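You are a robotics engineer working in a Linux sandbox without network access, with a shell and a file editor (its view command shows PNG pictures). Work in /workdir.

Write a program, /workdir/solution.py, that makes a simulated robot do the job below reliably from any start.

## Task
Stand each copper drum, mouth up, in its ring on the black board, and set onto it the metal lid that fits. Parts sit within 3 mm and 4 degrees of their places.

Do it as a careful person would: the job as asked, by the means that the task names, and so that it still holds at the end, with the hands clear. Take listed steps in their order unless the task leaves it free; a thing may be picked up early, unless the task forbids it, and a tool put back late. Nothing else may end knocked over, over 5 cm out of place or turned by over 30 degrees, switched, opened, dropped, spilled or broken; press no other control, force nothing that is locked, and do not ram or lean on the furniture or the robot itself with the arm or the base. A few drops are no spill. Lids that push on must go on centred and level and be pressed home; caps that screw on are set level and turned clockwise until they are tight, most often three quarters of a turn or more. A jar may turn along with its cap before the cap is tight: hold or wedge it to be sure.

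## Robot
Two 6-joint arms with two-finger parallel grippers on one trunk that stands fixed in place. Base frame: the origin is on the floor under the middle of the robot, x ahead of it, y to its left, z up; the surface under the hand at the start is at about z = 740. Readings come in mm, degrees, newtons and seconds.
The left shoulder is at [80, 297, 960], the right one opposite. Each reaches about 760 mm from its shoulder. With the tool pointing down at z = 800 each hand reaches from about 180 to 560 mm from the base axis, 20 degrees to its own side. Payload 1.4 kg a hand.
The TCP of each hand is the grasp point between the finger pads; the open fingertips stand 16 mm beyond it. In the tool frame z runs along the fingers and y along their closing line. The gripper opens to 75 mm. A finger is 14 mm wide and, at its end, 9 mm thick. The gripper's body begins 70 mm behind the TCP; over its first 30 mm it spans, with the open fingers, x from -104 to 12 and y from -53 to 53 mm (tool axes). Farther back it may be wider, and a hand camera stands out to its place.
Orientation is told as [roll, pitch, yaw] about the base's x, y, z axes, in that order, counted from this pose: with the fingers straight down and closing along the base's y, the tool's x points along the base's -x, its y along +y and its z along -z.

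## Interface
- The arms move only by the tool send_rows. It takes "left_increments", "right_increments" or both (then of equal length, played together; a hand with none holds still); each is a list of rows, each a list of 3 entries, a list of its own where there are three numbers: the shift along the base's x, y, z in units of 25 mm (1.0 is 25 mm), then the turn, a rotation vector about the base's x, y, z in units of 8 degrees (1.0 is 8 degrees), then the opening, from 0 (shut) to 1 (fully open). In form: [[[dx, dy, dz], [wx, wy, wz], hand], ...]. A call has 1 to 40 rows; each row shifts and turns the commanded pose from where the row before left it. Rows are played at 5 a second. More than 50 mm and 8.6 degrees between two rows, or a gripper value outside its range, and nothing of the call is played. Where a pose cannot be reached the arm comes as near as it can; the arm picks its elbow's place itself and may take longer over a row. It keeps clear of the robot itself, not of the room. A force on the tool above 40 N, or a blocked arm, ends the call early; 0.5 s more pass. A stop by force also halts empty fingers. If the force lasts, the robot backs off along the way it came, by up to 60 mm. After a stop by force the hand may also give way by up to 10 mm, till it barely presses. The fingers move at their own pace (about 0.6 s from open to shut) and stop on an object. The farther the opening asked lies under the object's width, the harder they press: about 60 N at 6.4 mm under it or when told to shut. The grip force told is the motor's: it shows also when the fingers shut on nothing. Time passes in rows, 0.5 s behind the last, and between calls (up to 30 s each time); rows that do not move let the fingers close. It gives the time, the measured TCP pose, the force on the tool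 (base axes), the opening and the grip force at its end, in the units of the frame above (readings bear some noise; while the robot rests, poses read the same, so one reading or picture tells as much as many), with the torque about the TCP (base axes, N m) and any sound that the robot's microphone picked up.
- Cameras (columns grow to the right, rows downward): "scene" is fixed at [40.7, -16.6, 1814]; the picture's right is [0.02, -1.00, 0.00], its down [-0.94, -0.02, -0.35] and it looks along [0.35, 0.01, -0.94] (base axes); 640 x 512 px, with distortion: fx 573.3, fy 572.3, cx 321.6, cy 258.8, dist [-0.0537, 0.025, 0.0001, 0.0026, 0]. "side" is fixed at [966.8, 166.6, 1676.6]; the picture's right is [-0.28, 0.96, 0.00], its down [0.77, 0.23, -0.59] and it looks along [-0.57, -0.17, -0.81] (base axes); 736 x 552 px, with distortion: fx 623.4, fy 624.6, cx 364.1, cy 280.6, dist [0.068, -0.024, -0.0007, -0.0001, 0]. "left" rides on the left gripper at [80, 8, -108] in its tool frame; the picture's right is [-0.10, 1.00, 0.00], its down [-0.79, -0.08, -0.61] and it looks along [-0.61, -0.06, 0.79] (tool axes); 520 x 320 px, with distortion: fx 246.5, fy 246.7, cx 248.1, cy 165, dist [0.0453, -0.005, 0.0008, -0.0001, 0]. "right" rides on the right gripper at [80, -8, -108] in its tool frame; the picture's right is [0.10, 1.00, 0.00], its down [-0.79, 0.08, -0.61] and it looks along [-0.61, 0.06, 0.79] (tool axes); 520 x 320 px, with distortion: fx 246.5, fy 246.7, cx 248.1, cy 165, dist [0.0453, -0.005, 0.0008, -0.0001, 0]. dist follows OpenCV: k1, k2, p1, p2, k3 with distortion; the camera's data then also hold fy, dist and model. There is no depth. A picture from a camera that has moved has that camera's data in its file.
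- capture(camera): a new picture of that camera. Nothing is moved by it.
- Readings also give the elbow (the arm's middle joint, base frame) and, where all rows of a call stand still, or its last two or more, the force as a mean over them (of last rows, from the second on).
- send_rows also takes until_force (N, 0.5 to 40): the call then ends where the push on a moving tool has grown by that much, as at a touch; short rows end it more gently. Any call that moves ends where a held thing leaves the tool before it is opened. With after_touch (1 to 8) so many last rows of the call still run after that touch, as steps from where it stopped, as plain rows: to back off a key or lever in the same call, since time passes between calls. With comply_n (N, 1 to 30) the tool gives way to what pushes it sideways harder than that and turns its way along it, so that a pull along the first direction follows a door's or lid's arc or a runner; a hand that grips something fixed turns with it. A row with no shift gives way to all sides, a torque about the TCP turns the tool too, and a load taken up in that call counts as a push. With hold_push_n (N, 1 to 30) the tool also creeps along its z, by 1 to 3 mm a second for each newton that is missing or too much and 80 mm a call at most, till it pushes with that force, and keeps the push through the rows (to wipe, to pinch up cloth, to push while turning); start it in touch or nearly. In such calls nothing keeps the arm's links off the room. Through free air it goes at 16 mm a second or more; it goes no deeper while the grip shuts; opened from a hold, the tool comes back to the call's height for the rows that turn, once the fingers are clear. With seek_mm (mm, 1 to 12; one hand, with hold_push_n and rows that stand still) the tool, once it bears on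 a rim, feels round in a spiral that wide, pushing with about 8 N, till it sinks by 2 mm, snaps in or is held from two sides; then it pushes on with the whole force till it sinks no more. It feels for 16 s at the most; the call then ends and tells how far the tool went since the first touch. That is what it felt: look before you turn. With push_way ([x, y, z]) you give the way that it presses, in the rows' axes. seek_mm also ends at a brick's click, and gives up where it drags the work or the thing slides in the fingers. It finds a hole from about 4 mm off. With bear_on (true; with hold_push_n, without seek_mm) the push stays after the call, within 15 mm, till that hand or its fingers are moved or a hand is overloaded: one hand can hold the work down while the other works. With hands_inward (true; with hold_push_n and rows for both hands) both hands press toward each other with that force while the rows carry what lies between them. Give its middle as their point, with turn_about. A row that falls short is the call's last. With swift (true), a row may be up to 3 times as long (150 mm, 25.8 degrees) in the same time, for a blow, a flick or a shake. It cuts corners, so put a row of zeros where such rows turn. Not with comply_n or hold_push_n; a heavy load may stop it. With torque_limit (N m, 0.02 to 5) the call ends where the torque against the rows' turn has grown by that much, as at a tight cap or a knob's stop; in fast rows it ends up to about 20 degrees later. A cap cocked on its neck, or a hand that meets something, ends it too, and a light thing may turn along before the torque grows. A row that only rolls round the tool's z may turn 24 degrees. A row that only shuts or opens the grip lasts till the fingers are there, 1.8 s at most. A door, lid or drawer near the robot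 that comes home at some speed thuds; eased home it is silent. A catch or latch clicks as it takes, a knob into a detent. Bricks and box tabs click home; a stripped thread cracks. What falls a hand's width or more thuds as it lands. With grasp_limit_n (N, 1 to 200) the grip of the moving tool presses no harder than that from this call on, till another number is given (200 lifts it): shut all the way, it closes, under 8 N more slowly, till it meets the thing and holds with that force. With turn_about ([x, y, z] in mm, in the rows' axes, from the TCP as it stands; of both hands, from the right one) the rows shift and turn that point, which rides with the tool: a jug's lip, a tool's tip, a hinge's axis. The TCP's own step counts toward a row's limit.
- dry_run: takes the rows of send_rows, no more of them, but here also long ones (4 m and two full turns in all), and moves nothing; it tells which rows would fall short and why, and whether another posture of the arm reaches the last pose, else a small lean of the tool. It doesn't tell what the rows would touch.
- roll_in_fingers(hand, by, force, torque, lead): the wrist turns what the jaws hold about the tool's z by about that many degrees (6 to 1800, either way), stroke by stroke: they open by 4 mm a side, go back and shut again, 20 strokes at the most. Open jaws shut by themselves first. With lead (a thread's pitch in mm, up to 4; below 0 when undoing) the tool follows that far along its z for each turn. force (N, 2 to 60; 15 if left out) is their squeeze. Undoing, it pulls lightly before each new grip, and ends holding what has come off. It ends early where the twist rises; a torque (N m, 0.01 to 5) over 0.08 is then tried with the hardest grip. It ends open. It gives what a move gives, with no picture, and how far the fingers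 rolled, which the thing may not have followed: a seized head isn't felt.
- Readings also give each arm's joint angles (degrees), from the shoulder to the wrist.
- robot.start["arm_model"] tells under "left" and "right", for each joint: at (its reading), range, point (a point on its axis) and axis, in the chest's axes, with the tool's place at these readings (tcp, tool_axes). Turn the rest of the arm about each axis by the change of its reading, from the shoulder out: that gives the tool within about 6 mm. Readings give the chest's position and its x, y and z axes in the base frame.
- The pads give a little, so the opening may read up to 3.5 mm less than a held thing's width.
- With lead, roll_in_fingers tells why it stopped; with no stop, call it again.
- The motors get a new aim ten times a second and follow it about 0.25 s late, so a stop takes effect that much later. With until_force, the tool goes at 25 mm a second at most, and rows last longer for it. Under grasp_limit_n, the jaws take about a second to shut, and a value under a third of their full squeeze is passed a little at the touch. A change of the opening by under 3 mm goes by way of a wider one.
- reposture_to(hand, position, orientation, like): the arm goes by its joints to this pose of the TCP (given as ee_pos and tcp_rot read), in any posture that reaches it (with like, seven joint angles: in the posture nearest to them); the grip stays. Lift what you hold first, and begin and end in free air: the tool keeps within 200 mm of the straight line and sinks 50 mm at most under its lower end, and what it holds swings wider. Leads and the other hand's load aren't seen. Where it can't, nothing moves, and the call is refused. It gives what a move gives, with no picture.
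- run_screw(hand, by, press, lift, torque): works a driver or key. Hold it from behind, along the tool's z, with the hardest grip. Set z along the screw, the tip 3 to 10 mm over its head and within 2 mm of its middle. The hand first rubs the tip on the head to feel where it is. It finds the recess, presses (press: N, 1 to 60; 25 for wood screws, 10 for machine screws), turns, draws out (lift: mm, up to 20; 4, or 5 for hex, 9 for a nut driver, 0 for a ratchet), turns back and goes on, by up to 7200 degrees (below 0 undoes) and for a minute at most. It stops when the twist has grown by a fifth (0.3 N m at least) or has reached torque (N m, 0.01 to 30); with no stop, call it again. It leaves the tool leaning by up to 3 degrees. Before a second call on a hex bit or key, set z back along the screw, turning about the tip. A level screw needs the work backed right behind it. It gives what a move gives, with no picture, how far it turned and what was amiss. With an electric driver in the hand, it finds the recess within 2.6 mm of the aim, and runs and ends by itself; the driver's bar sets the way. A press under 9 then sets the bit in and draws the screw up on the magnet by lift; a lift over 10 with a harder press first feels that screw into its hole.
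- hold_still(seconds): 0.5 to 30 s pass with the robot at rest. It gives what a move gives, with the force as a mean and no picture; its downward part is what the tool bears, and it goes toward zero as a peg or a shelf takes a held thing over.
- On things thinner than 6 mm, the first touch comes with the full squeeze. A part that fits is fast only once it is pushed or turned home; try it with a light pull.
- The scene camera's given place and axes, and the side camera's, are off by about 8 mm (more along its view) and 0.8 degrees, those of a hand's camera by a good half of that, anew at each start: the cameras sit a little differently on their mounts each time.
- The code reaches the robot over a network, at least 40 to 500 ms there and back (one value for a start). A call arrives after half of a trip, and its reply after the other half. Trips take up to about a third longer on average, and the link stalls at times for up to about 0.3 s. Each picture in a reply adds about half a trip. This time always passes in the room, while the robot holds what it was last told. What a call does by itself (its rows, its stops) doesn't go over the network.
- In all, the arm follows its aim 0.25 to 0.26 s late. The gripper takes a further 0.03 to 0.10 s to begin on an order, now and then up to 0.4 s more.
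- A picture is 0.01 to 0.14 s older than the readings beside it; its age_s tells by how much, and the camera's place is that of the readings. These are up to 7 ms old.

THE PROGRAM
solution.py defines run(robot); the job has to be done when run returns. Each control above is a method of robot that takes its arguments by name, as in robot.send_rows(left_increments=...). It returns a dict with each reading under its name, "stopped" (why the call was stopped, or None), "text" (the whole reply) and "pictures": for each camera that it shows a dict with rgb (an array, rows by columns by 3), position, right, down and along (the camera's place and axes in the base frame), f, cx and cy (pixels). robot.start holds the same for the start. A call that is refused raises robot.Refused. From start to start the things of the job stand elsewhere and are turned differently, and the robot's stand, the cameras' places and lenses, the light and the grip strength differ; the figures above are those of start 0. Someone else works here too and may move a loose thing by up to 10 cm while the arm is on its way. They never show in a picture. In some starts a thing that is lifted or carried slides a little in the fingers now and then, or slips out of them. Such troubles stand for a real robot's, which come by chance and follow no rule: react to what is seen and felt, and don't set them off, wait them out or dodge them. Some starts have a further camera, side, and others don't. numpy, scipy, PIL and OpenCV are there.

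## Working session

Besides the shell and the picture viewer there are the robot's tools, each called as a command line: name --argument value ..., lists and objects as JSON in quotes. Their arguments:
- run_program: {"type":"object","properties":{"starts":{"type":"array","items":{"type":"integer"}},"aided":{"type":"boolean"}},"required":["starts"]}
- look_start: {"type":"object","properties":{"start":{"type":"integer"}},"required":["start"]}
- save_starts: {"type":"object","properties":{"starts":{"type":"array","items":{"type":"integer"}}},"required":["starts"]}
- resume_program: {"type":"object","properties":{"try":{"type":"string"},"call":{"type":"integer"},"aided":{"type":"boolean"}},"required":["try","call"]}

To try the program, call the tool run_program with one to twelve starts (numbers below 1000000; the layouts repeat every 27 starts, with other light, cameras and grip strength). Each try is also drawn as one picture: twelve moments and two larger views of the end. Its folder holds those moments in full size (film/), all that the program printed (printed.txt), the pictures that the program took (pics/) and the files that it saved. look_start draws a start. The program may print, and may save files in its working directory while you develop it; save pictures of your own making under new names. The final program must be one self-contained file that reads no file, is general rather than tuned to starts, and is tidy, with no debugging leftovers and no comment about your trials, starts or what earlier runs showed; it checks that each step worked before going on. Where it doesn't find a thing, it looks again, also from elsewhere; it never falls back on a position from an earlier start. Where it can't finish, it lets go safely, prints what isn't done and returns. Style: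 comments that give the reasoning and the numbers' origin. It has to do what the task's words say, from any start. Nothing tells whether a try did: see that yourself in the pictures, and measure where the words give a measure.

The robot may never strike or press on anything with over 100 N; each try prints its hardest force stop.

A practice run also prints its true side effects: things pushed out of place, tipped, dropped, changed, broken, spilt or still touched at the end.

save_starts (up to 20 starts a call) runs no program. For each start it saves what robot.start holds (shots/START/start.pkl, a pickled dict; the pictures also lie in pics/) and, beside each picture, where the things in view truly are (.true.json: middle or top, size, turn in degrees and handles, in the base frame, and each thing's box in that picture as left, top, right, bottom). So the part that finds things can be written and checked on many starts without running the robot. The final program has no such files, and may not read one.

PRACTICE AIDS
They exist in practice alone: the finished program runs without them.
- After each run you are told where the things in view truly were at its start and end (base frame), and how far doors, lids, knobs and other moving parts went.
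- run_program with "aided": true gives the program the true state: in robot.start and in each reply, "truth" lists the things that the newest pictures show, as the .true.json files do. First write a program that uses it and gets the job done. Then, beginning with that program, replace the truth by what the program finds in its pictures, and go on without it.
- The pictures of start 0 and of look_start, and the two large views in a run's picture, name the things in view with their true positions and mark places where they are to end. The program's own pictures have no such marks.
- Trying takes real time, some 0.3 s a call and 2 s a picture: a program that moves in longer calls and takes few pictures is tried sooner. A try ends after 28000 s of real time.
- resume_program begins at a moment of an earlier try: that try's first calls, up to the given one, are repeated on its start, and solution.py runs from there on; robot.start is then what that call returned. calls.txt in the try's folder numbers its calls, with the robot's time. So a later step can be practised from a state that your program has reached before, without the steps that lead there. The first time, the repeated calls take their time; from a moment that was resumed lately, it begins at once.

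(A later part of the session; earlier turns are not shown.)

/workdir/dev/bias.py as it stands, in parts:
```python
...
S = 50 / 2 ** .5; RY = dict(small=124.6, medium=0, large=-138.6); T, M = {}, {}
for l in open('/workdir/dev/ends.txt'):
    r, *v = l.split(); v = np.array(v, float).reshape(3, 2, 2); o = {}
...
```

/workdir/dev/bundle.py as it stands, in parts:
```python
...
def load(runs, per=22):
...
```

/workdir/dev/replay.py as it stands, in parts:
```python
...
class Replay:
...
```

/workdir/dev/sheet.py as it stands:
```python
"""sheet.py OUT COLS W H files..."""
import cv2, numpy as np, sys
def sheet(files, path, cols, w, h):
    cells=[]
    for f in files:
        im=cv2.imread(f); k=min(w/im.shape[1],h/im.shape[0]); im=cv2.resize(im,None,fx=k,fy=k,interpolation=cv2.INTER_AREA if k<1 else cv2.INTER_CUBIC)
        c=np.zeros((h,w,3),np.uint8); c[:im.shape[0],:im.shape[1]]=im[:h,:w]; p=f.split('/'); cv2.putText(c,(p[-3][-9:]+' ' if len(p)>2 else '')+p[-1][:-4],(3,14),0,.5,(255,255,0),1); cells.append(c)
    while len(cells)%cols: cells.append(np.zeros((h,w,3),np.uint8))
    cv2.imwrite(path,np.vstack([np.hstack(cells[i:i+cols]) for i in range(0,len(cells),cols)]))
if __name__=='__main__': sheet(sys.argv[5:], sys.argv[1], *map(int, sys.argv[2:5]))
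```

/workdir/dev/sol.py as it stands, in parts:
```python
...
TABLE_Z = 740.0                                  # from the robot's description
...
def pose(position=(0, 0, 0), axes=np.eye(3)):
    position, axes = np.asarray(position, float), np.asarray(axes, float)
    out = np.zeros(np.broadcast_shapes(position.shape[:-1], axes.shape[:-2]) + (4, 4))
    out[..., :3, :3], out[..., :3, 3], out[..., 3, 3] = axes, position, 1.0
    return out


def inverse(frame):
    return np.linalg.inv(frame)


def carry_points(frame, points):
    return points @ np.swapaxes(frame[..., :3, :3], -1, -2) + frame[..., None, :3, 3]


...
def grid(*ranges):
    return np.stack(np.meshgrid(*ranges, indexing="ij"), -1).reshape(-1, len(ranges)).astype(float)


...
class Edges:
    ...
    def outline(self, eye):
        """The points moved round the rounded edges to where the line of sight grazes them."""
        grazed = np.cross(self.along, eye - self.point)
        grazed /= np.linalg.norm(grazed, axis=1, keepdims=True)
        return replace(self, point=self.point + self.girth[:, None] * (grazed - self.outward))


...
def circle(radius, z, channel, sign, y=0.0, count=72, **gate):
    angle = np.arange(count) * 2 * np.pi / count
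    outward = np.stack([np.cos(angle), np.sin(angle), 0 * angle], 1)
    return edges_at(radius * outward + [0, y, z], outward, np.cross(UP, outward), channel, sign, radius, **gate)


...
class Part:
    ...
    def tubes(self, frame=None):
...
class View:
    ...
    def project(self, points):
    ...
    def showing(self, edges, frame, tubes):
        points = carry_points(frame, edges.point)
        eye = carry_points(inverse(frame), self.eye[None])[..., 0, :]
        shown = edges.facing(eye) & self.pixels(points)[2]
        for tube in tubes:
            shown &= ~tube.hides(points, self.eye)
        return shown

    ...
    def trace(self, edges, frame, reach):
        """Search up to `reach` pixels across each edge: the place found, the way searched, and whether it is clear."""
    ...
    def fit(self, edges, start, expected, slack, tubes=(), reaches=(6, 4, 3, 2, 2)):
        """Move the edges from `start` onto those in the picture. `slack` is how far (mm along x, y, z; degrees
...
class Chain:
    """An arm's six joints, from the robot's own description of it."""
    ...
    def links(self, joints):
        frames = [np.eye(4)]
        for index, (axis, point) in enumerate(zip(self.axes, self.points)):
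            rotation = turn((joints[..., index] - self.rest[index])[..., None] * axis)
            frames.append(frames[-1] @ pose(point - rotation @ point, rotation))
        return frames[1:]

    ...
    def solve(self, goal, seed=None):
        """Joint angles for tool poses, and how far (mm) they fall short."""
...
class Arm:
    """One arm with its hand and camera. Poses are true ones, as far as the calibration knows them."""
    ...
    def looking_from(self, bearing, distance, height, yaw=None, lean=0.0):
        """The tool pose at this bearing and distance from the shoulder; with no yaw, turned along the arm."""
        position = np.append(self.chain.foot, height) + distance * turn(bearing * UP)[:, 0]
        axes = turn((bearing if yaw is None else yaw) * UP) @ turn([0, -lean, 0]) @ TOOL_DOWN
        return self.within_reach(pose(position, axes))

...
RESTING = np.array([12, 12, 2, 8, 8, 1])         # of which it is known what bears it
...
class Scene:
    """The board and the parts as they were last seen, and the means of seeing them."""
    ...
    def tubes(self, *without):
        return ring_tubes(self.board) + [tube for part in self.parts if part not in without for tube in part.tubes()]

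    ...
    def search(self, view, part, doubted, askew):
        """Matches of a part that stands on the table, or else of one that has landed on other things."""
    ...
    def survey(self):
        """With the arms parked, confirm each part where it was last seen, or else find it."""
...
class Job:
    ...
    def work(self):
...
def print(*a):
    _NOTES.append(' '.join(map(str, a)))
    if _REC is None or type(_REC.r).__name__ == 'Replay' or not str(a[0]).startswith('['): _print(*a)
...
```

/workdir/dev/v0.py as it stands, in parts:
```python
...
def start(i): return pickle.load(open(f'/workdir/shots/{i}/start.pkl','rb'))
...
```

```bash
cd /workdir; ls shots | tr '\n' ' '; python3 - <<'E'
import glob, json, numpy as np, pickle, re
np.set_printoptions(suppress=True, linewidth=200, precision=0)
seen={}
for d in glob.glob('runs/*_start*')+glob.glob('shots/*'):
    n=int(re.search(r'(\d+)$',d).group(1))
    try:
        if glob.glob(d+'/pics/000_scene.json'): c={k:json.load(open(f'{d}/pics/000_{k}.json')) for k in ('scene','side') if glob.glob(f'{d}/pics/000_{k}.json')}
        else: c=pickle.load(open(d+'/log.pkl','rb'))[0][2]['pictures']
        seen[n]=c
    except Exception as e: pass
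for n in sorted(seen,key=lambda n:(n%27,n)):
    c=seen[n]; print(n%27,n,[ (k,np.array(c[k]['position']),round(c[k]['f'])) for k in ('scene','side') if k in c])
s=pickle.load(open('shots/2041/start.pkl','rb')); print(s['arm_model']['right'])
E
```

```text
0 1 10 11 12 13 14 15 16 17 18 19 2 20 2041 2046 21 22 23 24 25 26 27 28 29 3 30 31 32 33 34 35 36 37 38 39 4 5 6 7 8 9 0 0 [('scene', array([  41.,  -17., 1814.]), 573), ('side', array([ 967.,  167., 1677.]), 623)]
0 27 [('scene', array([ 336.,  -43., 1878.]), 473), ('side', array([-343.,  775., 2267.]), 735)]
0 216 [('scene', array([  70.,  -40., 1816.]), 579), ('side', array([ 950.,  647., 1383.]), 646)]
0 1026 [('scene', array([  56.,   53., 1820.]), 611), ('side', array([-196.,  830., 2307.]), 735)]
1 1 [('scene', array([ 252.,  -95., 1889.]), 564), ('side', array([ 602., -857., 1515.]), 510)]
1 28 [('scene', array([ 142.,  -68., 1861.]), 564), ('side', array([ 279., -641., 1722.]), 482)]
1 1027 [('scene', array([ 258., -152., 1888.]), 572), ('side', array([ 147., -956., 1894.]), 701)]
2 2 [('scene', array([ 282., -365., 1844.]), 460), ('side', array([ 838., -789., 1472.]), 608)]
2 29 [('scene', array([ 216., -418., 1805.]), 464), ('side', array([ -948., -1405.,  2075.]), 735)]
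2 1028 [('scene', array([ 294., -427., 1826.]), 451), ('side', array([ -42.,  536., 1971.]), 735)]
3 3 [('scene', array([ 135., -158., 1815.]), 533), ('side', array([ 833.,  857., 1764.]), 735)]
3 30 [('scene', array([ 146.,  -54., 2188.]), 649), ('side', array([ 154., -730., 1964.]), 723)]
3 1029 [('scene', array([  34.,   78., 1789.]), 604), ('side', array([  54., -708., 1952.]), 735)]
4 4 [('scene', array([ 282., -247., 1840.]), 522), ('side', array([  -40., -1224.,  2122.]), 735)]
4 31 [('scene', array([  14.,  -40., 2143.]), 649), ('side', array([ 273., -761., 1596.]), 546)]
4 220 [('scene', array([ 114., -156., 1891.]), 486), ('side', array([  70.,  487., 1679.]), 735)]
4 1030 [('scene', array([ -60., -126., 2121.]), 649), ('side', array([ 935.,  415., 1447.]), 612)]
5 5 [('scene', array([ 208.,  -35., 1956.]), 498), ('side', array([-352.,  969., 2126.]), 735)]
5 32 [('scene', array([ 214., -219., 1964.]), 572), ('side', array([ 196., -863., 1698.]), 519)]
5 221 [('scene', array([ -23., -543., 2220.]), 649), ('side', array([-397.,  957., 2109.]), 735)]
5 1031 [('scene', array([ 218., -413., 1898.]), 463), ('side', array([ 814., -877., 1538.]), 545)]
6 6 [('scene', array([ 159.,   -4., 1906.]), 498), ('side', array([ 210., -843., 1641.]), 608)]
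6 33 [('scene', array([ 207., -281., 1782.]), 544), ('side', array([   7., -867., 1375.]), 620)]
6 1032 [('scene', array([ 417., -463., 2120.]), 645), ('side', array([  16., -704., 1556.]), 614)]
7 7 [('scene', array([ 227.,  -97., 1847.]), 456), ('side', array([ 730., -689., 1679.]), 482)]
7 34 [('scene', array([  55., -236., 2299.]), 630), ('side', array([ 542.,  636., 1569.]), 735)]
7 1033 [('scene', array([ 229., -498., 1816.]), 444), ('side', array([ -26.,  481., 1926.]), 735)]
8 8 [('scene', array([ 300., -176., 1815.]), 524), ('side', array([ 984.,  190., 1538.]), 599)]
8 35 [('scene', array([ 197., -350., 1770.]), 530), ('side', array([  757., -1009.,  1758.]), 735)]
8 1034 [('scene', array([ 278., -215., 1809.]), 523), ('side', array([ 780., -811., 1406.]), 541)]
9 9 [('scene', array([ 182., -420., 1868.]), 498), ('side', array([ 743., -928., 1480.]), 534)]
9 36 [('scene', array([ 188., -265., 1900.]), 538), ('side', array([ 927.,  768., 1781.]), 735)]
9 1035 [('scene', array([  80., -353., 1854.]), 516), ('side', array([ 822.,  381., 1677.]), 657)]
10 10 [('scene', array([ 122., -604., 2146.]), 649), ('side', array([ 338., -973., 1523.]), 503)]
10 37 [('scene', array([ 268., -424., 1853.]), 482), ('side', array([ 254.,  368., 1660.]), 620)]
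10 226 [('scene', array([ 142., -480., 1811.]), 509), ('side', array([ -58.,  885., 2135.]), 735)]
10 1036 [('scene', array([ 198.,  -47., 1961.]), 485), ('side', array([-144.,  536., 2032.]), 735)]
11 11 [('scene', array([  33., -510., 2124.]), 649), ('side', array([ 214.,  405., 1640.]), 644)]
11 38 [('scene', array([ 179.,  166., 1898.]), 421), ('side', array([-313., 1012., 2099.]), 735)]
11 200 [('scene', array([ 180., -316., 1837.]), 508), ('side', array([ 304., -866., 1585.]), 495)]
11 1037 [('scene', array([ 216., -479., 1808.]), 460), ('side', array([ 650., -948., 1462.]), 525)]
12 12 [('scene', array([ 251., -377., 1803.]), 426), ('side', array([ 870.,  392., 1463.]), 648)]
12 39 [('scene', array([ 248., -374., 1804.]), 429), ('side', array([ 510., -893., 1479.]), 516)]
12 201 [('scene', array([ 226., -349., 1805.]), 570), ('side', array([ 802., -883., 1891.]), 706)]
12 1038 [('scene', array([ 480., -181., 1835.]), 456), ('side', array([ -71., -765., 1938.]), 735)]
13 13 [('scene', array([ -34., -288., 2154.]), 649), ('side', array([ 797.,  206., 1613.]), 641)]
13 202 [('scene', array([ -73., -351., 2136.]), 649), ('side', array([ -619., -1180.,  1922.]), 735)]
13 1039 [('scene', array([ 130., -354., 1825.]), 507), ('side', array([ 592., -745., 1633.]), 515)]
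14 14 [('scene', array([ 197., -121., 1941.]), 565), ('side', array([ -61.,  587., 2009.]), 735)]
14 203 [('scene', array([ 222.,   -8., 1933.]), 511), ('side', array([ 262., -871., 1643.]), 540)]
14 230 [('scene', array([ 250., -204., 1844.]), 546), ('side', array([ 467., -885., 1569.]), 488)]
14 1040 [('scene', array([ 199.,  -52., 1937.]), 459), ('side', array([ -67.,  540., 2036.]), 735)]
14 2066 [('scene', array([ 219., -495., 1787.]), 496), ('side', array([ 989.,  368., 1454.]), 672)]
15 15 [('scene', array([  -0., -465., 2089.]), 649), ('side', array([  39.,  739., 1758.]), 735)]
15 204 [('scene', array([ 244., -190., 1830.]), 538), ('side', array([ 647., -912., 1356.]), 623)]
15 231 [('scene', array([ 269.,  -27., 1826.]), 426), ('side', array([ 960.,  359., 1420.]), 647)]
15 1041 [('scene', array([ 307., -165., 1838.]), 497), ('side', array([  -36., -1151.,  2188.]), 735)]
15 2040 [('scene', array([ 291., -148., 1836.]), 482), ('side', array([ 292., -798., 1566.]), 494)]
16 16 [('scene', array([ 123.,  222., 1864.]), 625), ('side', array([ 882., -292., 1744.]), 631)]
16 205 [('scene', array([ 172., -440., 1829.]), 471), ('side', array([ 729.,  369., 1581.]), 652)]
16 2041 [('scene', array([ -172., -1589.,  1794.]), 649), ('side', array([  29., -968., 1424.]), 581)]
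17 17 [('scene', array([ 298., -356., 1834.]), 500), ('side', array([  27.,  803., 2198.]), 735)]
17 233 [('scene', array([ 285., -274., 1841.]), 522), ('side', array([ 259., -827., 1600.]), 511)]
17 1043 [('scene', array([ 333., -187., 1850.]), 433), ('side', array([ 221.,  412., 1579.]), 644)]
17 1070 [('scene', array([ 244.,  201., 1903.]), 586), ('side', array([ 800.,  621., 1506.]), 731)]
18 18 [('scene', array([  64.,  -42., 1876.]), 603), ('side', array([ 536.,  755., 1507.]), 645)]
18 2043 [('scene', array([ 188.,  124., 1892.]), 562), ('side', array([ 788., -572., 1588.]), 611)]
19 19 [('scene', array([ 254., -224., 1839.]), 560), ('side', array([  15.,  623., 1898.]), 735)]
19 2044 [('scene', array([ 163., -248., 1812.]), 553), ('side', array([  89.,  747., 1823.]), 735)]
20 20 [('scene', array([ 161., -224., 1941.]), 575), ('side', array([ -73.,  355., 1730.]), 635)]
20 2045 [('scene', array([ 175.,   26., 1928.]), 529), ('side', array([ 683.,  471., 1684.]), 713)]
21 21 [('scene', array([ 276., -513., 1835.]), 471), ('side', array([ 740., -883., 1490.]), 558)]
21 210 [('scene', array([ 222., -538., 1818.]), 498), ('side', array([ 943., -177., 1705.]), 610)]
21 2046 [('scene', array([ 152., -512., 1814.]), 459), ('side', array([ 808., -726., 1602.]), 564)]
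22 22 [('scene', array([ 201., -358., 1827.]), 493), ('side', array([ 818., -590., 1662.]), 512)]
22 211 [('scene', array([ 183.,  -59., 1832.]), 485), ('side', array([ 940.,  320., 1512.]), 646)]
22 2047 [('scene', array([  76., -421., 2151.]), 649), ('side', array([ 737., -938., 1369.]), 592)]
23 23 [('scene', array([  66.,  108., 1890.]), 529), ('side', array([ 209., -775., 1736.]), 587)]
23 212 [('scene', array([ 196., -417., 1824.]), 525), ('side', array([ 826.,  362., 1557.]), 614)]
23 2048 [('scene', array([ 106., -133., 2190.]), 647), ('side', array([ -416., -1922.,  2008.]), 735)]
24 24 [('scene', array([ 238., -130., 1857.]), 541), ('side', array([ 533., -892., 1477.]), 536)]
24 213 [('scene', array([ 470., -147., 1867.]), 496), ('side', array([-367.,  781., 2128.]), 735)]
24 2049 [('scene', array([ 183., -122., 1846.]), 533), ('side', array([ 703.,  518., 1530.]), 656)]
25 25 [('scene', array([ 173., -151., 1880.]), 586), ('side', array([ 686., -836., 1441.]), 567)]
25 214 [('scene', array([ 147., -164., 1874.]), 585), ('side', array([1034.,  446., 1391.]), 667)]
25 2050 [('scene', array([  56.,  111., 1895.]), 556), ('side', array([-342., -958., 2277.]), 735)]
26 26 [('scene', array([ 175., -241., 1839.]), 586), ('side', array([-836., 1231., 2128.]), 735)]
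26 215 [('scene', array([ 106., -402., 2159.]), 637), ('side', array([ 768.,  509., 1570.]), 624)]
26 2051 [('scene', array([ 228., -141., 1861.]), 555), ('side', array([ 681.,  614., 1493.]), 630)]
{'at': [17.57, 15.27, 0.0, 91.23, 73.36, 89.58, 17.48], 'range': [[-148.0, 173.0], [-88.0, 118.0], [0.0, 0.0], [2.0, 175.0], [-88.0, 88.0], [2.0, 178.0], [-118.0, 118.0]], 'point': [[60.0, -300.0, -40.9], [79.1, -293.9, 0.0], [79.1, -293.9, 0.0], [145.4, -272.9, 254.7], [385.6, -196.9, 242.6], [423.4, -184.9, 168.7], [385.7, -196.6, 133.3]], 'axis': [[0.0, 0.0, 1.0], [-0.3019, 0.9533, 0.0], [0.0, 0.0, 0.0], [-0.3019, 0.9533, 0.0], [-0.3019, 0.9533, 0.0], [-0.9533, -0.3019, -0.0024], [0.0, 0.0077, -1.0]], 'slides': [False, False, False, False, False, False, False], 'tcp': [341.7, -195.6, 2.3], 'tool_axes': [[-1.0, -0.0017, 0.0], [-0.0017, 1.0, 0.0077], [0.0, 0.0077, -1.0]]}
```

```bash
cd /workdir; cat > dev/upto.py <<'E'
"""upto(run, n): replay a dev run with dev/sol.py until just before the n-th survey (0-based); returns job, replay"""
import sys; sys.path.insert(0, '/workdir/dev')
import sol; from sol import *
from replay import Replay, Done
class Stop(BaseException): pass
def upto(run, n, quiet=True):
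    R = Replay(run); job = Job(R); k = [0]; sv = Scene.survey
    if quiet: sol.note = lambda *a: None
    def s(self):
        if k[0] == n: raise Stop()
        k[0] += 1; sv(self)
    Scene.survey = s
    try: job.work()
    except Stop: pass
    finally: Scene.survey = sv
    return job, R
def overlay(v, part, frame, tubes, S=6, pad=25, label=''):
    e = part.edges; e = e.outline(carry_points(inverse(frame), v.eye[None])[0]); e = e[v.showing(e, frame, tubes)]
    img = cv2.resize(np.ascontiguousarray(v.rgb[..., ::-1]).astype(np.uint8), None, fx=S, fy=S, interpolation=cv2.INTER_CUBIC)
    P = v.project(carry_points(frame, e.point)); found, n, clear = v.trace(e, frame, 2); ok = clear & (np.abs(((P - found) * n).sum(1)) < .9)
    for p, o, c in zip(P, ok, clear): cv2.circle(img, tuple(np.rint((p + .5) * S * 4 - 2).astype(int)), 6, (0, 255, 0) if o else (0, 255, 255) if c else (0, 0, 255), -1, cv2.LINE_AA, 2)
    lo = np.maximum((P.min(0) - pad) * S, 0).astype(int); hi = ((P.max(0) + pad) * S).astype(int)
    img = img[lo[1]:hi[1], lo[0]:hi[0]].copy(); cv2.putText(img, label, (3, 14), 0, .5, (255, 255, 0), 1); return img
E
cat > /tmp/t.py <<'E'
import sys; sys.path.insert(0,'/workdir/dev')
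from upto import *; import ov, time
job,R=upto('runs/023_start2041',0); sc=job.scene; t=time.time()
fv=sc.fixed_view; V=[]
sc.fixed_view=lambda n:(V.append(fv(n)),V[-1])[1]
sc.survey(); print(time.time()-t)
ims=[]
for p in sc.parts:
    m=V[0].fit(p.edges,p.pose,p.pose,RESTING,sc.tubes(p)); print(p.name,p.pose[:3,3],m.score,m.share,m.weakest,m.count)
    ims.append(overlay(V[0],p,m.pose,sc.tubes(p),label=p.name))
ov.sheet(ims,'/tmp/m.png')
E
OMP_NUM_THREADS=1 python3 /tmp/t.py
```

```text
Traceback (most recent call last):
  File "/tmp/t.py", line 3, in <module>
    job,R=upto('runs/023_start2041',0); sc=job.scene; t=time.time()
          ~~~~^^^^^^^^^^^^^^^^^^^^^^^^
  File "/workdir/dev/upto.py", line 13, in upto
    try: job.work()
         ~~~~~~~~^^
  File "/workdir/dev/sol.py", line 1387, in work
    self.clear_away()
    ~~~~~~~~~~~~~~~^^
  File "/workdir/dev/sol.py", line 1366, in clear_away
    if not any(self.attempt(park, arm) for _ in range(3)):
           ~~~^^^^^^^^^^^^^^^^^^^^^^^^^^^^^^^^^^^^^^^^^^^
  File "/workdir/dev/sol.py", line 1366, in <genexpr>
    if not any(self.attempt(park, arm) for _ in range(3)):
               ~~~~~~~~~~~~^^^^^^^^^^^
  File "/workdir/dev/sol.py", line 1354, in attempt
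    step(*arguments)
    ~~~~^^^^^^^^^^^^
  File "/workdir/dev/sol.py", line 768, in park
    arm.move(goal, 42.0, straight=False)
    ~~~~~~~~^^^^^^^^^^^^^^^^^^^^^^^^^^^^
  File "/workdir/dev/sol.py", line 1432, in _mv
    t0 = self.tool; _move(self, goal, *a, **k)
                    ~~~~~^^^^^^^^^^^^^^^^^^^^^
  File "/workdir/dev/sol.py", line 683, in move
    self.play(np.array(aims + [aim]))
    ~~~~~~~~~^^^^^^^^^^^^^^^^^^^^^^^^
  File "/workdir/dev/sol.py", line 1440, in _pl
    finally: _PLAYS.append((self.side, _REC.n, j0, a0, np.array(aims), self.joints.copy(), self.width, self.load, self.sag(self.joints), self.leads.copy()))
                                       ^^^^^^
AttributeError: 'NoneType' object has no attribute 'n'
```

View /tmp/m.png

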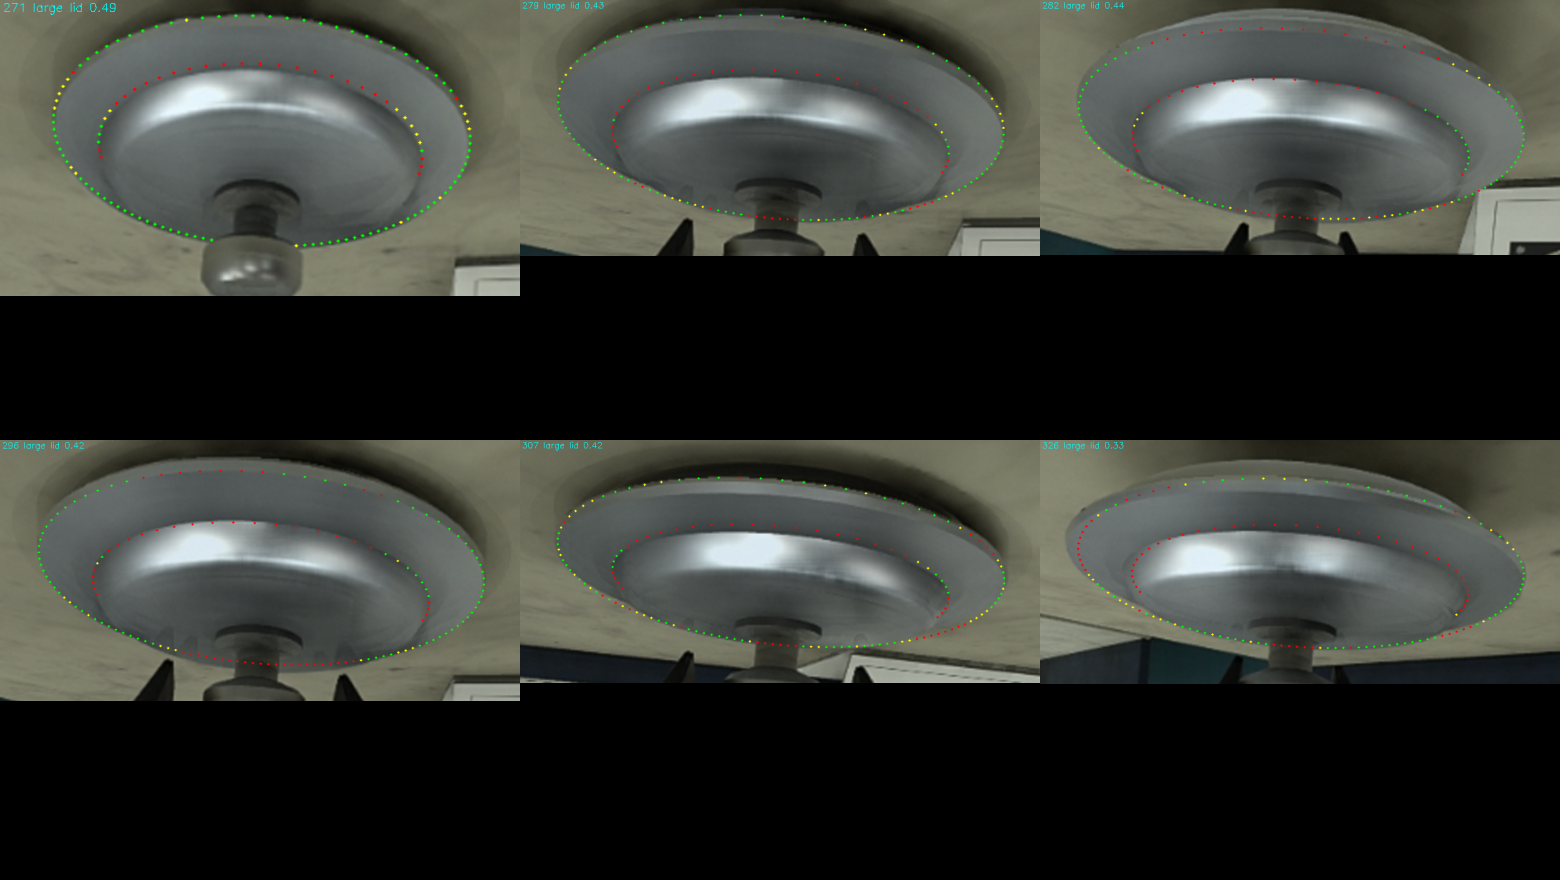

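```bash
cd /workdir; sed -i 's/^class Stop(BaseException): pass/class Stop(BaseException): pass\nArm.move, Arm.play = sol._move, sol._play/' dev/upto.py; OMP_NUM_THREADS=1 python3 /tmp/t.py
```

```text
17.22786521911621
large drum [ 473.6 -141.9  740. ] 0.7086690464048955 0.801980198019802 0.7358490566037735 101
medium drum [525.3  42.  740. ] 0.7184398854961832 0.8264462809917356 0.6875 121
small drum [ 435.  -230.1  781.9] 0.8111301369863013 0.9523809523809523 0.9166666666666666 63
large lid [ 492.  -413.5  740. ] 0.8990825688073395 0.98989898989899 0.98989898989899 99
medium lid [ 310.5 -591.9  740. ] 0.9300699300699301 1.0 1.0 133
small lid [ 464.3 -284.9  740. ] 0.8690476190476191 0.9864864864864865 0.9864864864864865 74
```

View /tmp/m.png

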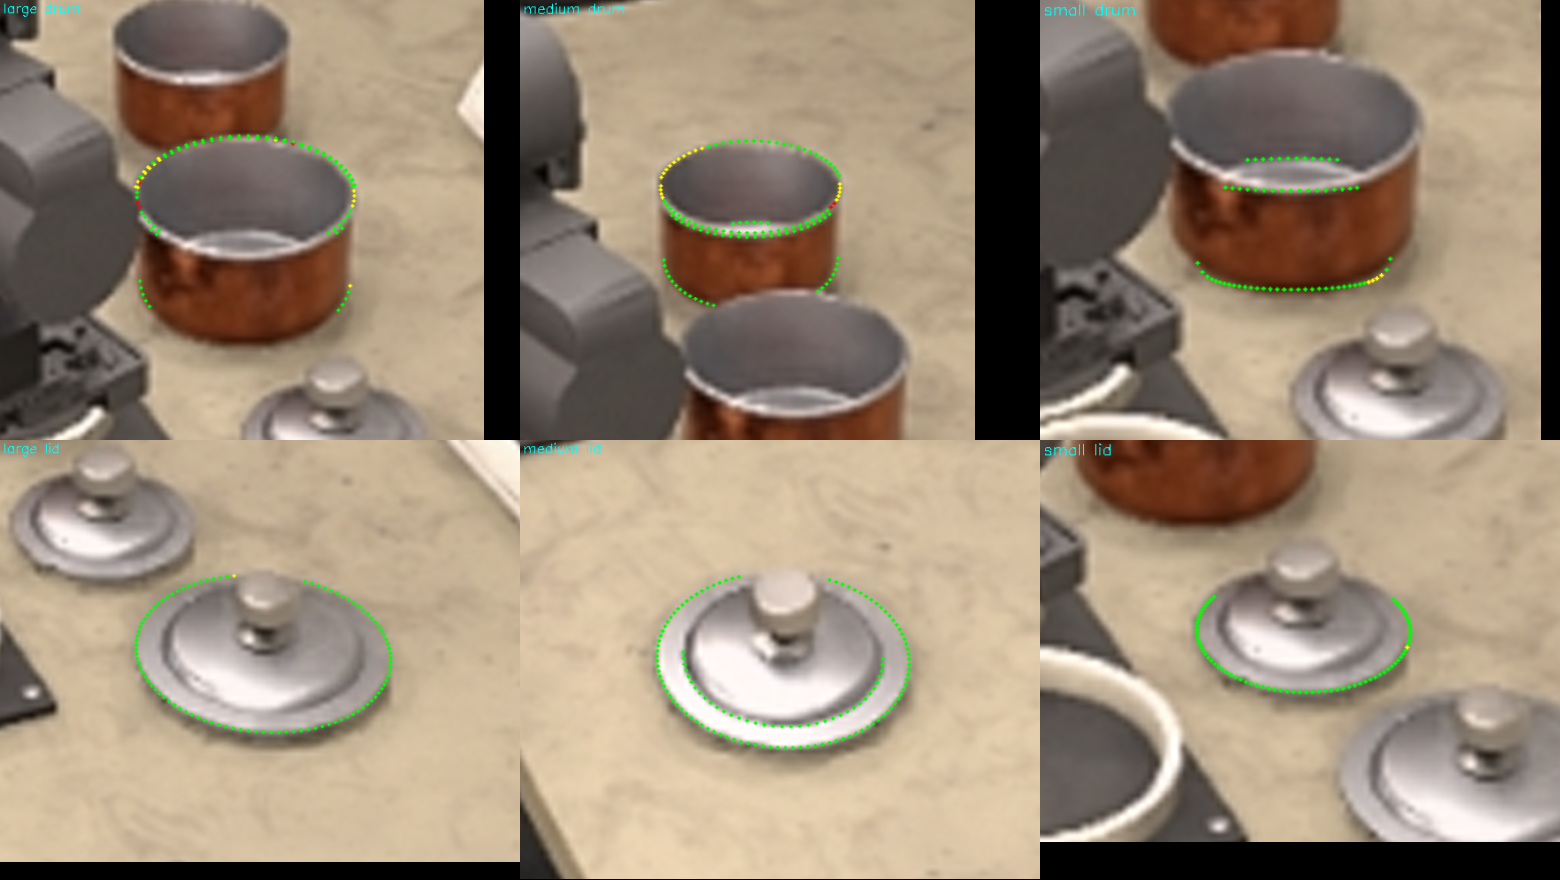

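save_starts --starts '[4000,4001,4002,4003,4004,4005,4006,4007,4008,4009,4010,4011,4012,4013,4014,4015,4016,4017,4018,4019]'

```text
shots/4000: start.pkl, pics/000_scene.true.json, pics/000_right.true.json, pics/000_left.true.json, pics/000_side.true.json
shots/4001: start.pkl, pics/000_scene.true.json, pics/000_right.true.json, pics/000_left.true.json, pics/000_side.true.json
shots/4002: start.pkl, pics/000_scene.true.json, pics/000_right.true.json, pics/000_left.true.json, pics/000_side.true.json
shots/4003: start.pkl, pics/000_scene.true.json, pics/000_right.true.json, pics/000_left.true.json, pics/000_side.true.json
shots/4004: start.pkl, pics/000_scene.true.json, pics/000_right.true.json, pics/000_left.true.json, pics/000_side.true.json
shots/4005: start.pkl, pics/000_scene.true.json, pics/000_right.true.json, pics/000_left.true.json, pics/000_side.true.json
shots/4006: start.pkl, pics/000_scene.true.json, pics/000_right.true.json, pics/000_left.true.json, pics/000_side.true.json
shots/4007: start.pkl, pics/000_scene.true.json, pics/000_right.true.json, pics/000_left.true.json, pics/000_side.true.json
shots/4008: start.pkl, pics/000_scene.true.json, pics/000_right.true.json, pics/000_left.true.json, pics/000_side.true.json
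shots/4009: start.pkl, pics/000_scene.true.json, pics/000_right.true.json, pics/000_left.true.json, pics/000_side.true.json
shots/4010: start.pkl, pics/000_scene.true.json, pics/000_right.true.json, pics/000_left.true.json, pics/000_side.true.json
shots/4011: start.pkl, pics/000_scene.true.json, pics/000_right.true.json, pics/000_left.true.json, pics/000_side.true.json
shots/4012: start.pkl, pics/000_scene.true.json, pics/000_right.true.json, pics/000_left.true.json, pics/000_side.true.json
shots/4013: start.pkl, pics/000_scene.true.json, pics/000_right.true.json, pics/000_left.true.json, pics/000_side.true.json
shots/4014: start.pkl, pics/000_scene.true.json, pics/000_right.true.json, pics/000_left.true.json, pics/000_side.true.json
shots/4015: start.pkl, pics/000_scene.true.json, pics/000_right.true.json, pics/000_left.true.json, pics/000_side.true.json
shots/4016: start.pkl, pics/000_scene.true.json, pics/000_right.true.json, pics/000_left.true.json, pics/000_side.true.json
shots/4017: start.pkl, pics/000_scene.true.json, pics/000_right.true.json, pics/000_left.true.json, pics/000_side.true.json
shots/4018: start.pkl, pics/000_scene.true.json, pics/000_right.true.json, pics/000_left.true.json, pics/000_side.true.json
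shots/4019: start.pkl, pics/000_scene.true.json, pics/000_right.true.json, pics/000_left.true.json, pics/000_side.true.json
```

save_starts --starts '[4020,4021,4022,4023,4024,4025,4026,4027,4028,4029,4030,4031,4032,4033,4034,4035,4036,4037,4038,4039]'

```text
shots/4020: start.pkl, pics/000_scene.true.json, pics/000_right.true.json, pics/000_left.true.json, pics/000_side.true.json
shots/4021: start.pkl, pics/000_scene.true.json, pics/000_right.true.json, pics/000_left.true.json, pics/000_side.true.json
shots/4022: start.pkl, pics/000_scene.true.json, pics/000_right.true.json, pics/000_left.true.json, pics/000_side.true.json
shots/4023: start.pkl, pics/000_scene.true.json, pics/000_right.true.json, pics/000_left.true.json, pics/000_side.true.json
shots/4024: start.pkl, pics/000_scene.true.json, pics/000_right.true.json, pics/000_left.true.json, pics/000_side.true.json
shots/4025: start.pkl, pics/000_scene.true.json, pics/000_right.true.json, pics/000_left.true.json, pics/000_side.true.json
shots/4026: start.pkl, pics/000_scene.true.json, pics/000_right.true.json, pics/000_left.true.json, pics/000_side.true.json
shots/4027: start.pkl, pics/000_scene.true.json, pics/000_right.true.json, pics/000_left.true.json, pics/000_side.true.json
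shots/4028: start.pkl, pics/000_scene.true.json, pics/000_right.true.json, pics/000_left.true.json, pics/000_side.true.json
shots/4029: start.pkl, pics/000_scene.true.json, pics/000_right.true.json, pics/000_left.true.json, pics/000_side.true.json
shots/4030: start.pkl, pics/000_scene.true.json, pics/000_right.true.json, pics/000_left.true.json, pics/000_side.true.json
shots/4031: start.pkl, pics/000_scene.true.json, pics/000_right.true.json, pics/000_left.true.json, pics/000_side.true.json
shots/4032: start.pkl, pics/000_scene.true.json, pics/000_right.true.json, pics/000_left.true.json, pics/000_side.true.json
shots/4033: start.pkl, pics/000_scene.true.json, pics/000_right.true.json, pics/000_left.true.json, pics/000_side.true.json
shots/4034: start.pkl, pics/000_scene.true.json, pics/000_right.true.json, pics/000_left.true.json, pics/000_side.true.json
shots/4035: start.pkl, pics/000_scene.true.json, pics/000_right.true.json, pics/000_left.true.json, pics/000_side.true.json
shots/4036: start.pkl, pics/000_scene.true.json, pics/000_right.true.json, pics/000_left.true.json, pics/000_side.true.json
shots/4037: start.pkl, pics/000_scene.true.json, pics/000_right.true.json, pics/000_left.true.json, pics/000_side.true.json
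shots/4038: start.pkl, pics/000_scene.true.json, pics/000_right.true.json, pics/000_left.true.json, pics/000_side.true.json
shots/4039: start.pkl, pics/000_scene.true.json, pics/000_right.true.json, pics/000_left.true.json, pics/000_side.true.json
```

save_starts --starts '[4040,4041,4042,4043,4044,4045,4046,4047,4048,4049,4050,4051,4052,4053,4054,4055,4056,4057,4058,4059]'

```text
shots/4040: start.pkl, pics/000_scene.true.json, pics/000_right.true.json, pics/000_left.true.json, pics/000_side.true.json
shots/4041: start.pkl, pics/000_scene.true.json, pics/000_right.true.json, pics/000_left.true.json, pics/000_side.true.json
shots/4042: start.pkl, pics/000_scene.true.json, pics/000_right.true.json, pics/000_left.true.json, pics/000_side.true.json
shots/4043: start.pkl, pics/000_scene.true.json, pics/000_right.true.json, pics/000_left.true.json, pics/000_side.true.json
shots/4044: start.pkl, pics/000_scene.true.json, pics/000_right.true.json, pics/000_left.true.json, pics/000_side.true.json
shots/4045: start.pkl, pics/000_scene.true.json, pics/000_right.true.json, pics/000_left.true.json, pics/000_side.true.json
shots/4046: start.pkl, pics/000_scene.true.json, pics/000_right.true.json, pics/000_left.true.json, pics/000_side.true.json
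shots/4047: start.pkl, pics/000_scene.true.json, pics/000_right.true.json, pics/000_left.true.json, pics/000_side.true.json
shots/4048: start.pkl, pics/000_scene.true.json, pics/000_right.true.json, pics/000_left.true.json, pics/000_side.true.json
shots/4049: start.pkl, pics/000_scene.true.json, pics/000_right.true.json, pics/000_left.true.json, pics/000_side.true.json
shots/4050: start.pkl, pics/000_scene.true.json, pics/000_right.true.json, pics/000_left.true.json, pics/000_side.true.json
shots/4051: start.pkl, pics/000_scene.true.json, pics/000_right.true.json, pics/000_left.true.json, pics/000_side.true.json
shots/4052: start.pkl, pics/000_scene.true.json, pics/000_right.true.json, pics/000_left.true.json, pics/000_side.true.json
shots/4053: start.pkl, pics/000_scene.true.json, pics/000_right.true.json, pics/000_left.true.json, pics/000_side.true.json
shots/4054: start.pkl, pics/000_scene.true.json, pics/000_right.true.json, pics/000_left.true.json, pics/000_side.true.json
shots/4055: start.pkl, pics/000_scene.true.json, pics/000_right.true.json, pics/000_left.true.json, pics/000_side.true.json
shots/4056: start.pkl, pics/000_scene.true.json, pics/000_right.true.json, pics/000_left.true.json, pics/000_side.true.json
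shots/4057: start.pkl, pics/000_scene.true.json, pics/000_right.true.json, pics/000_left.true.json, pics/000_side.true.json
shots/4058: start.pkl, pics/000_scene.true.json, pics/000_right.true.json, pics/000_left.true.json, pics/000_side.true.json
shots/4059: start.pkl, pics/000_scene.true.json, pics/000_right.true.json, pics/000_left.true.json, pics/000_side.true.json
```

save_starts --starts '[4060,4061,4062,4063,4064,4065,4066,4067,4068,4069,4070,4071,4072,4073,4074,4075,4076,4077,4078,4079]'

```text
shots/4060: start.pkl, pics/000_scene.true.json, pics/000_right.true.json, pics/000_left.true.json, pics/000_side.true.json
shots/4061: start.pkl, pics/000_scene.true.json, pics/000_right.true.json, pics/000_left.true.json, pics/000_side.true.json
shots/4062: start.pkl, pics/000_scene.true.json, pics/000_right.true.json, pics/000_left.true.json, pics/000_side.true.json
shots/4063: start.pkl, pics/000_scene.true.json, pics/000_right.true.json, pics/000_left.true.json, pics/000_side.true.json
shots/4064: start.pkl, pics/000_scene.true.json, pics/000_right.true.json, pics/000_left.true.json, pics/000_side.true.json
shots/4065: start.pkl, pics/000_scene.true.json, pics/000_right.true.json, pics/000_left.true.json, pics/000_side.true.json
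shots/4066: start.pkl, pics/000_scene.true.json, pics/000_right.true.json, pics/000_left.true.json, pics/000_side.true.json
shots/4067: start.pkl, pics/000_scene.true.json, pics/000_right.true.json, pics/000_left.true.json, pics/000_side.true.json
shots/4068: start.pkl, pics/000_scene.true.json, pics/000_right.true.json, pics/000_left.true.json, pics/000_side.true.json
shots/4069: start.pkl, pics/000_scene.true.json, pics/000_right.true.json, pics/000_left.true.json, pics/000_side.true.json
shots/4070: start.pkl, pics/000_scene.true.json, pics/000_right.true.json, pics/000_left.true.json, pics/000_side.true.json
shots/4071: start.pkl, pics/000_scene.true.json, pics/000_right.true.json, pics/000_left.true.json, pics/000_side.true.json
shots/4072: start.pkl, pics/000_scene.true.json, pics/000_right.true.json, pics/000_left.true.json, pics/000_side.true.json
shots/4073: start.pkl, pics/000_scene.true.json, pics/000_right.true.json, pics/000_left.true.json, pics/000_side.true.json
shots/4074: start.pkl, pics/000_scene.true.json, pics/000_right.true.json, pics/000_left.true.json, pics/000_side.true.json
shots/4075: start.pkl, pics/000_scene.true.json, pics/000_right.true.json, pics/000_left.true.json, pics/000_side.true.json
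shots/4076: start.pkl, pics/000_scene.true.json, pics/000_right.true.json, pics/000_left.true.json, pics/000_side.true.json
shots/4077: start.pkl, pics/000_scene.true.json, pics/000_right.true.json, pics/000_left.true.json, pics/000_side.true.json
shots/4078: start.pkl, pics/000_scene.true.json, pics/000_right.true.json, pics/000_left.true.json, pics/000_side.true.json
shots/4079: start.pkl, pics/000_scene.true.json, pics/000_right.true.json, pics/000_left.true.json, pics/000_side.true.json
```

save_starts --starts '[4080,4081,4082,4083,4084,4085,4086,4087,4088,4089,4090,4091,4092,4093,4094,4095,4096,4097,4098,4099]'

```text
shots/4080: start.pkl, pics/000_scene.true.json, pics/000_right.true.json, pics/000_left.true.json, pics/000_side.true.json
shots/4081: start.pkl, pics/000_scene.true.json, pics/000_right.true.json, pics/000_left.true.json, pics/000_side.true.json
shots/4082: start.pkl, pics/000_scene.true.json, pics/000_right.true.json, pics/000_left.true.json, pics/000_side.true.json
shots/4083: start.pkl, pics/000_scene.true.json, pics/000_right.true.json, pics/000_left.true.json, pics/000_side.true.json
shots/4084: start.pkl, pics/000_scene.true.json, pics/000_right.true.json, pics/000_left.true.json, pics/000_side.true.json
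shots/4085: start.pkl, pics/000_scene.true.json, pics/000_right.true.json, pics/000_left.true.json, pics/000_side.true.json
shots/4086: start.pkl, pics/000_scene.true.json, pics/000_right.true.json, pics/000_left.true.json, pics/000_side.true.json
shots/4087: start.pkl, pics/000_scene.true.json, pics/000_right.true.json, pics/000_left.true.json, pics/000_side.true.json
shots/4088: start.pkl, pics/000_scene.true.json, pics/000_right.true.json, pics/000_left.true.json, pics/000_side.true.json
shots/4089: start.pkl, pics/000_scene.true.json, pics/000_right.true.json, pics/000_left.true.json, pics/000_side.true.json
shots/4090: start.pkl, pics/000_scene.true.json, pics/000_right.true.json, pics/000_left.true.json, pics/000_side.true.json
shots/4091: start.pkl, pics/000_scene.true.json, pics/000_right.true.json, pics/000_left.true.json, pics/000_side.true.json
shots/4092: start.pkl, pics/000_scene.true.json, pics/000_right.true.json, pics/000_left.true.json, pics/000_side.true.json
shots/4093: start.pkl, pics/000_scene.true.json, pics/000_right.true.json, pics/000_left.true.json, pics/000_side.true.json
shots/4094: start.pkl, pics/000_scene.true.json, pics/000_right.true.json, pics/000_left.true.json, pics/000_side.true.json
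shots/4095: start.pkl, pics/000_scene.true.json, pics/000_right.true.json, pics/000_left.true.json, pics/000_side.true.json
shots/4096: start.pkl, pics/000_scene.true.json, pics/000_right.true.json, pics/000_left.true.json, pics/000_side.true.json
shots/4097: start.pkl, pics/000_scene.true.json, pics/000_right.true.json, pics/000_left.true.json, pics/000_side.true.json
shots/4098: start.pkl, pics/000_scene.true.json, pics/000_right.true.json, pics/000_left.true.json, pics/000_side.true.json
shots/4099: start.pkl, pics/000_scene.true.json, pics/000_right.true.json, pics/000_left.true.json, pics/000_side.true.json
```

```bash
cd /workdir; cat dev/evall.py | head -50; python3 - <<'E'
import pickle, numpy as np
np.set_printoptions(suppress=True, linewidth=200, precision=0)
for n in range(4000,4100):
    c=pickle.load(open(f'/workdir/shots/{n}/start.pkl','rb'))['pictures']
    a=np.degrees(np.arccos(-c['scene']['along'][2]))
    if a>26 or 'side' not in c: print(n,n%27,round(a),[(k,np.array(c[k]['position']),round(c[k]['f'])) for k in ('scene','side') if k in c])
E
```

```text
"""evall.py RUN... : lid (and drum) fits redone under model variants, by the view's slant"""
import sys, pickle; sys.path.insert(0, '/workdir/dev')
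import sol, sol_old; from sol import *
import ov
sol.GI, sol.SL = 0., 90.
V = [('old', None, None), ('new', 0., 90.), ('s55', 0., 55.), ('s50', 0., 50.), ('s55g1', 1., 55.), ('s55g2', 2., 55.)]
rows = []
for r in sys.argv[1:]:
    for f in pickle.load(open(r + '/fits.pkl', 'rb')):
        if 'lid' not in f['name'] or f['share'] < .45 or not ({'see', 'confirms'} & set(f['stack'])): continue
        v = ov.view_of(f); size = SIZES.index(f['name'].split()[0]); o = []
        slant = angle_between(v.eye - f['pose'][:3, 3], f['pose'][:3, 2]); hand = 'see' in f['stack']
        for n, gi, sl in V:
            sol.GI, sol.SL = gi, sl
            e = sol_old.lid_edges(size) if n == 'old' else lid_edges(size)
            m = v.fit(e, f['pose'], f['pose'], (IN_HAND if 'check_hold' in f['stack'] else CLOSE_UP) if hand else ON_TABLE, [Tube(*t) for t in f['tubes']])
            o.append([m.share, m.score, m.count, *difference(m.pose, f['pose'])[:3]])
        rows.append((hand, slant, np.array(o)))
np.set_printoptions(precision=2)
for hand, lo, hi in ((0, 0, 90), (1, 0, 30), (1, 30, 40), (1, 40, 50), (1, 50, 56), (1, 56, 62), (1, 62, 68), (1, 68, 90)):
    A = np.array([o for h, s, o in rows if h == hand and lo <= s < hi])
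    if not len(A): continue
    print('hand' if hand else 'fixed', lo, hi, len(A))
    for i, (n, *_) in enumerate(V): print(f'   {n:6s} share', np.percentile(A[:, i, 0], [0, 10, 50]), 'score', np.percentile(A[:, i, 1], [0, 50]), 'n', int(np.median(A[:, i, 2])), 'shift', A[:, i, 3:].mean(0), np.abs(A[:, i, 3:]).max().round(1))
```

```bash
cd /workdir; cat > /tmp/p.py <<'E'
import sys, glob, pickle, json; sys.path.insert(0,'/workdir/dev')
import sol; from sol import *
np.set_printoptions(precision=2)
S={int(d.split('/')[-1]):pickle.load(open(d+'/start.pkl','rb')) for d in glob.glob('/workdir/shots/*')}
st=S[0]; arms=[]
for side in ('left','right'):
    a=Arm.__new__(Arm); a.side=side; a.chain=Chain(st,side); a.zero=np.zeros(6); arms.append(a)
spots=grid(np.arange(240,620,20),np.arange(-640,240,20),[TABLE_Z+20])
def spine(a,goal):
    j=a.chain.solve(goal)[0]; L=a.chain.links(j)
    k=np.array([carry_points(l,p[None])[0] for l,p in zip(L[1:],a.chain.points[1:])]+[goal[:3,3]])
    return np.linspace(k[:-1],k[1:],6).reshape(-1,3), j
def hid(sp,eye):
    s=spots-eye; s/=np.linalg.norm(s,axis=1,keepdims=True)
    return (np.linalg.norm(np.cross((sp-eye)[:,None],s),axis=-1).min(0)<70).mean()
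for a in arms:
    sg=np.sign(a.chain.foot[1]); C=[(b,h) for b in (72,90,108,126) for h in (1000,)]+[(72,1150),(108,1150),(50,1000)]
    H={}
    for b,h in C:
        g=a.looking_from(b*sg,250.,h); sp,j=spine(a,g); print(a.side,b,h,g[:3,3],j.round())
        H[b,h]=np.array([[hid(sp,np.array(S[n]['pictures'][c]['position'])) for c in ('scene','side')] for n in sorted(S)])
        i=sorted(S).index(2041)
        print('    mean',H[b,h].mean(0),'p90',np.percentile(H[b,h],90,axis=0),'max',H[b,h].max(0),'2041',H[b,h][i])
    A=np.array([H[c] for c in C[:4]]); best=A.sum(-1).argmin(0); B=A[best,np.arange(len(best))]; print('best of 4',np.bincount(best),B.mean(0),B.max(0))
    if a.side=='right':
        worst=np.argsort(-H[72,1000].sum(1))[:12]
        for w in worst: n=sorted(S)[w]; print(n,n%27,H[72,1000][w],B[w],[np.round(S[n]['pictures'][c]['position']) for c in ('scene','side')])
E
OMP_NUM_THREADS=1 python3 /tmp/p.py
```

```text
left 72 1000 [ 137.41  537.85 1000.  ] [-72.   5.  95.  80.  90.   0.]
    mean [0.   0.02] p90 [0.   0.01] max [0.   0.43] 2041 [0. 0.]
left 90 1000 [  60.16  550.09 1000.  ] [-90.   5.  95.  80.  90.   0.]
    mean [0.   0.02] p90 [0. 0.] max [0.   0.48] 2041 [0. 0.]
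left 108 1000 [ -17.09  537.85 1000.  ] [-108.    5.   95.   80.   90.    0.]
    mean [0.   0.01] p90 [0. 0.] max [0.   0.46] 2041 [0. 0.]
left 126 1000 [ -86.79  502.34 1000.  ] [-126.    5.   95.   80.   90.    0.]
    mean [0.   0.01] p90 [0. 0.] max [0.   0.35] 2041 [0. 0.]
left 72 1150 [ 137.41  537.85 1150.  ] [-72. -16.  81.  79.  90.   0.]
    mean [0.   0.04] p90 [0.   0.07] max [0.   0.55] 2041 [0. 0.]
left 108 1150 [ -17.09  537.85 1150.  ] [-108.  -16.   81.   79.   90.    0.]
    mean [0.   0.02] p90 [0.   0.01] max [0.   0.56] 2041 [0. 0.]
left 50 1000 [ 220.86  491.6  1000.  ] [-50.   5.  95.  80.  90.   0.]
    mean [0.   0.03] p90 [0.   0.07] max [0.   0.41] 2041 [0. 0.]
best of 4 [121   6   3  12] [0.   0.01] [0.   0.35]
right 72 1000 [ 137.29 -537.68 1000.  ] [-72.   5.  95.  80.  90.  -0.]
    mean [0.01 0.05] p90 [0.02 0.16] max [0.36 0.68] 2041 [0.36 0.54]
right 90 1000 [  60.04 -549.91 1000.  ] [-90.   5.  95.  80.  90.  -0.]
    mean [0.   0.02] p90 [0.   0.01] max [0.13 0.76] 2041 [0.13 0.12]
right 108 1000 [ -17.21 -537.68 1000.  ] [-108.    5.   95.   80.   90.   -0.]
    mean [0.   0.02] p90 [0. 0.] max [0.   0.86] 2041 [0. 0.]
right 126 1000 [ -86.91 -502.17 1000.  ] [-126.    5.   95.   80.   90.   -0.]
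    mean [0.   0.01] p90 [0. 0.] max [0.   0.49] 2041 [0. 0.]
right 72 1150 [ 137.29 -537.68 1150.  ] [-72. -16.  81.  79.  90.  -0.]
    mean [0.01 0.04] p90 [0.03 0.18] max [0.18 0.48] 2041 [0.18 0.26]
right 108 1150 [ -17.21 -537.68 1150.  ] [-108.  -16.   81.   79.   90.   -0.]
    mean [0.   0.02] p90 [0.   0.01] max [0.03 0.66] 2041 [0. 0.]
right 50 1000 [ 220.74 -491.42 1000.  ] [-50.   5.  95.  80.  90.  -0.]
    mean [0.07 0.1 ] p90 [0.16 0.39] max [0.37 0.59] 2041 [0.37 0.46]
best of 4 [76 46  6 14] [0.   0.01] [0.   0.49]
2041 16 [0.36 0.54] [0. 0.] [array([ -172., -1589.,  1794.]), array([  29., -968., 1424.])]
4083 6 [0.   0.68] [0.   0.03] [array([ 465., -282., 1789.]), array([ -143., -1028.,  1680.])]
33 6 [0.   0.68] [0. 0.] [array([ 207., -281., 1782.]), array([   7., -867., 1375.])]
4009 13 [0.  0.6] [0.   0.49] [array([ 140., -197., 1840.]), array([-264., -754., 1397.])]
4016 20 [0.   0.56] [0.   0.01] [array([ 444., -190., 1854.]), array([  -99., -1084.,  1721.])]
29 2 [0.  0.5] [0.   0.35] [array([ 216., -418., 1805.]), array([ -948., -1405.,  2075.])]
4061 11 [0.   0.49] [0.  0.3] [array([ 264., -342., 1852.]), array([ -928., -1491.,  2067.])]
4035 12 [0.   0.41] [0. 0.] [array([ 470., -158., 1836.]), array([  -15., -1080.,  1704.])]
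4041 18 [0.   0.33] [0.   0.03] [array([ 180.,  -92., 1897.]), array([-201., -583., 2012.])]
4080 3 [0.01 0.26] [0.   0.01] [array([  61., -154., 1791.]), array([-206., -864., 2252.])]
4086 9 [0.08 0.19] [0. 0.] [array([ -64., -394., 2172.]), array([ -131., -1077.,  2316.])]
4064 14 [0.  0.2] [0. 0.] [array([ 592., -192., 2204.]), array([   83., -1224.,  1616.])]
```

```bash
cd /workdir; python3 dev/sheet.py /tmp/a.png 4 400 310 $(for n in 4009 4083 4016 4061 4035 4041; do echo shots/$n/pics/000_scene.png shots/$n/pics/000_side.png; done) shots/4003/pics/000_side.png shots/4007/pics/000_side.png shots/4011/pics/000_side.png shots/4020/pics/000_side.png
```

```text
(no output)
```

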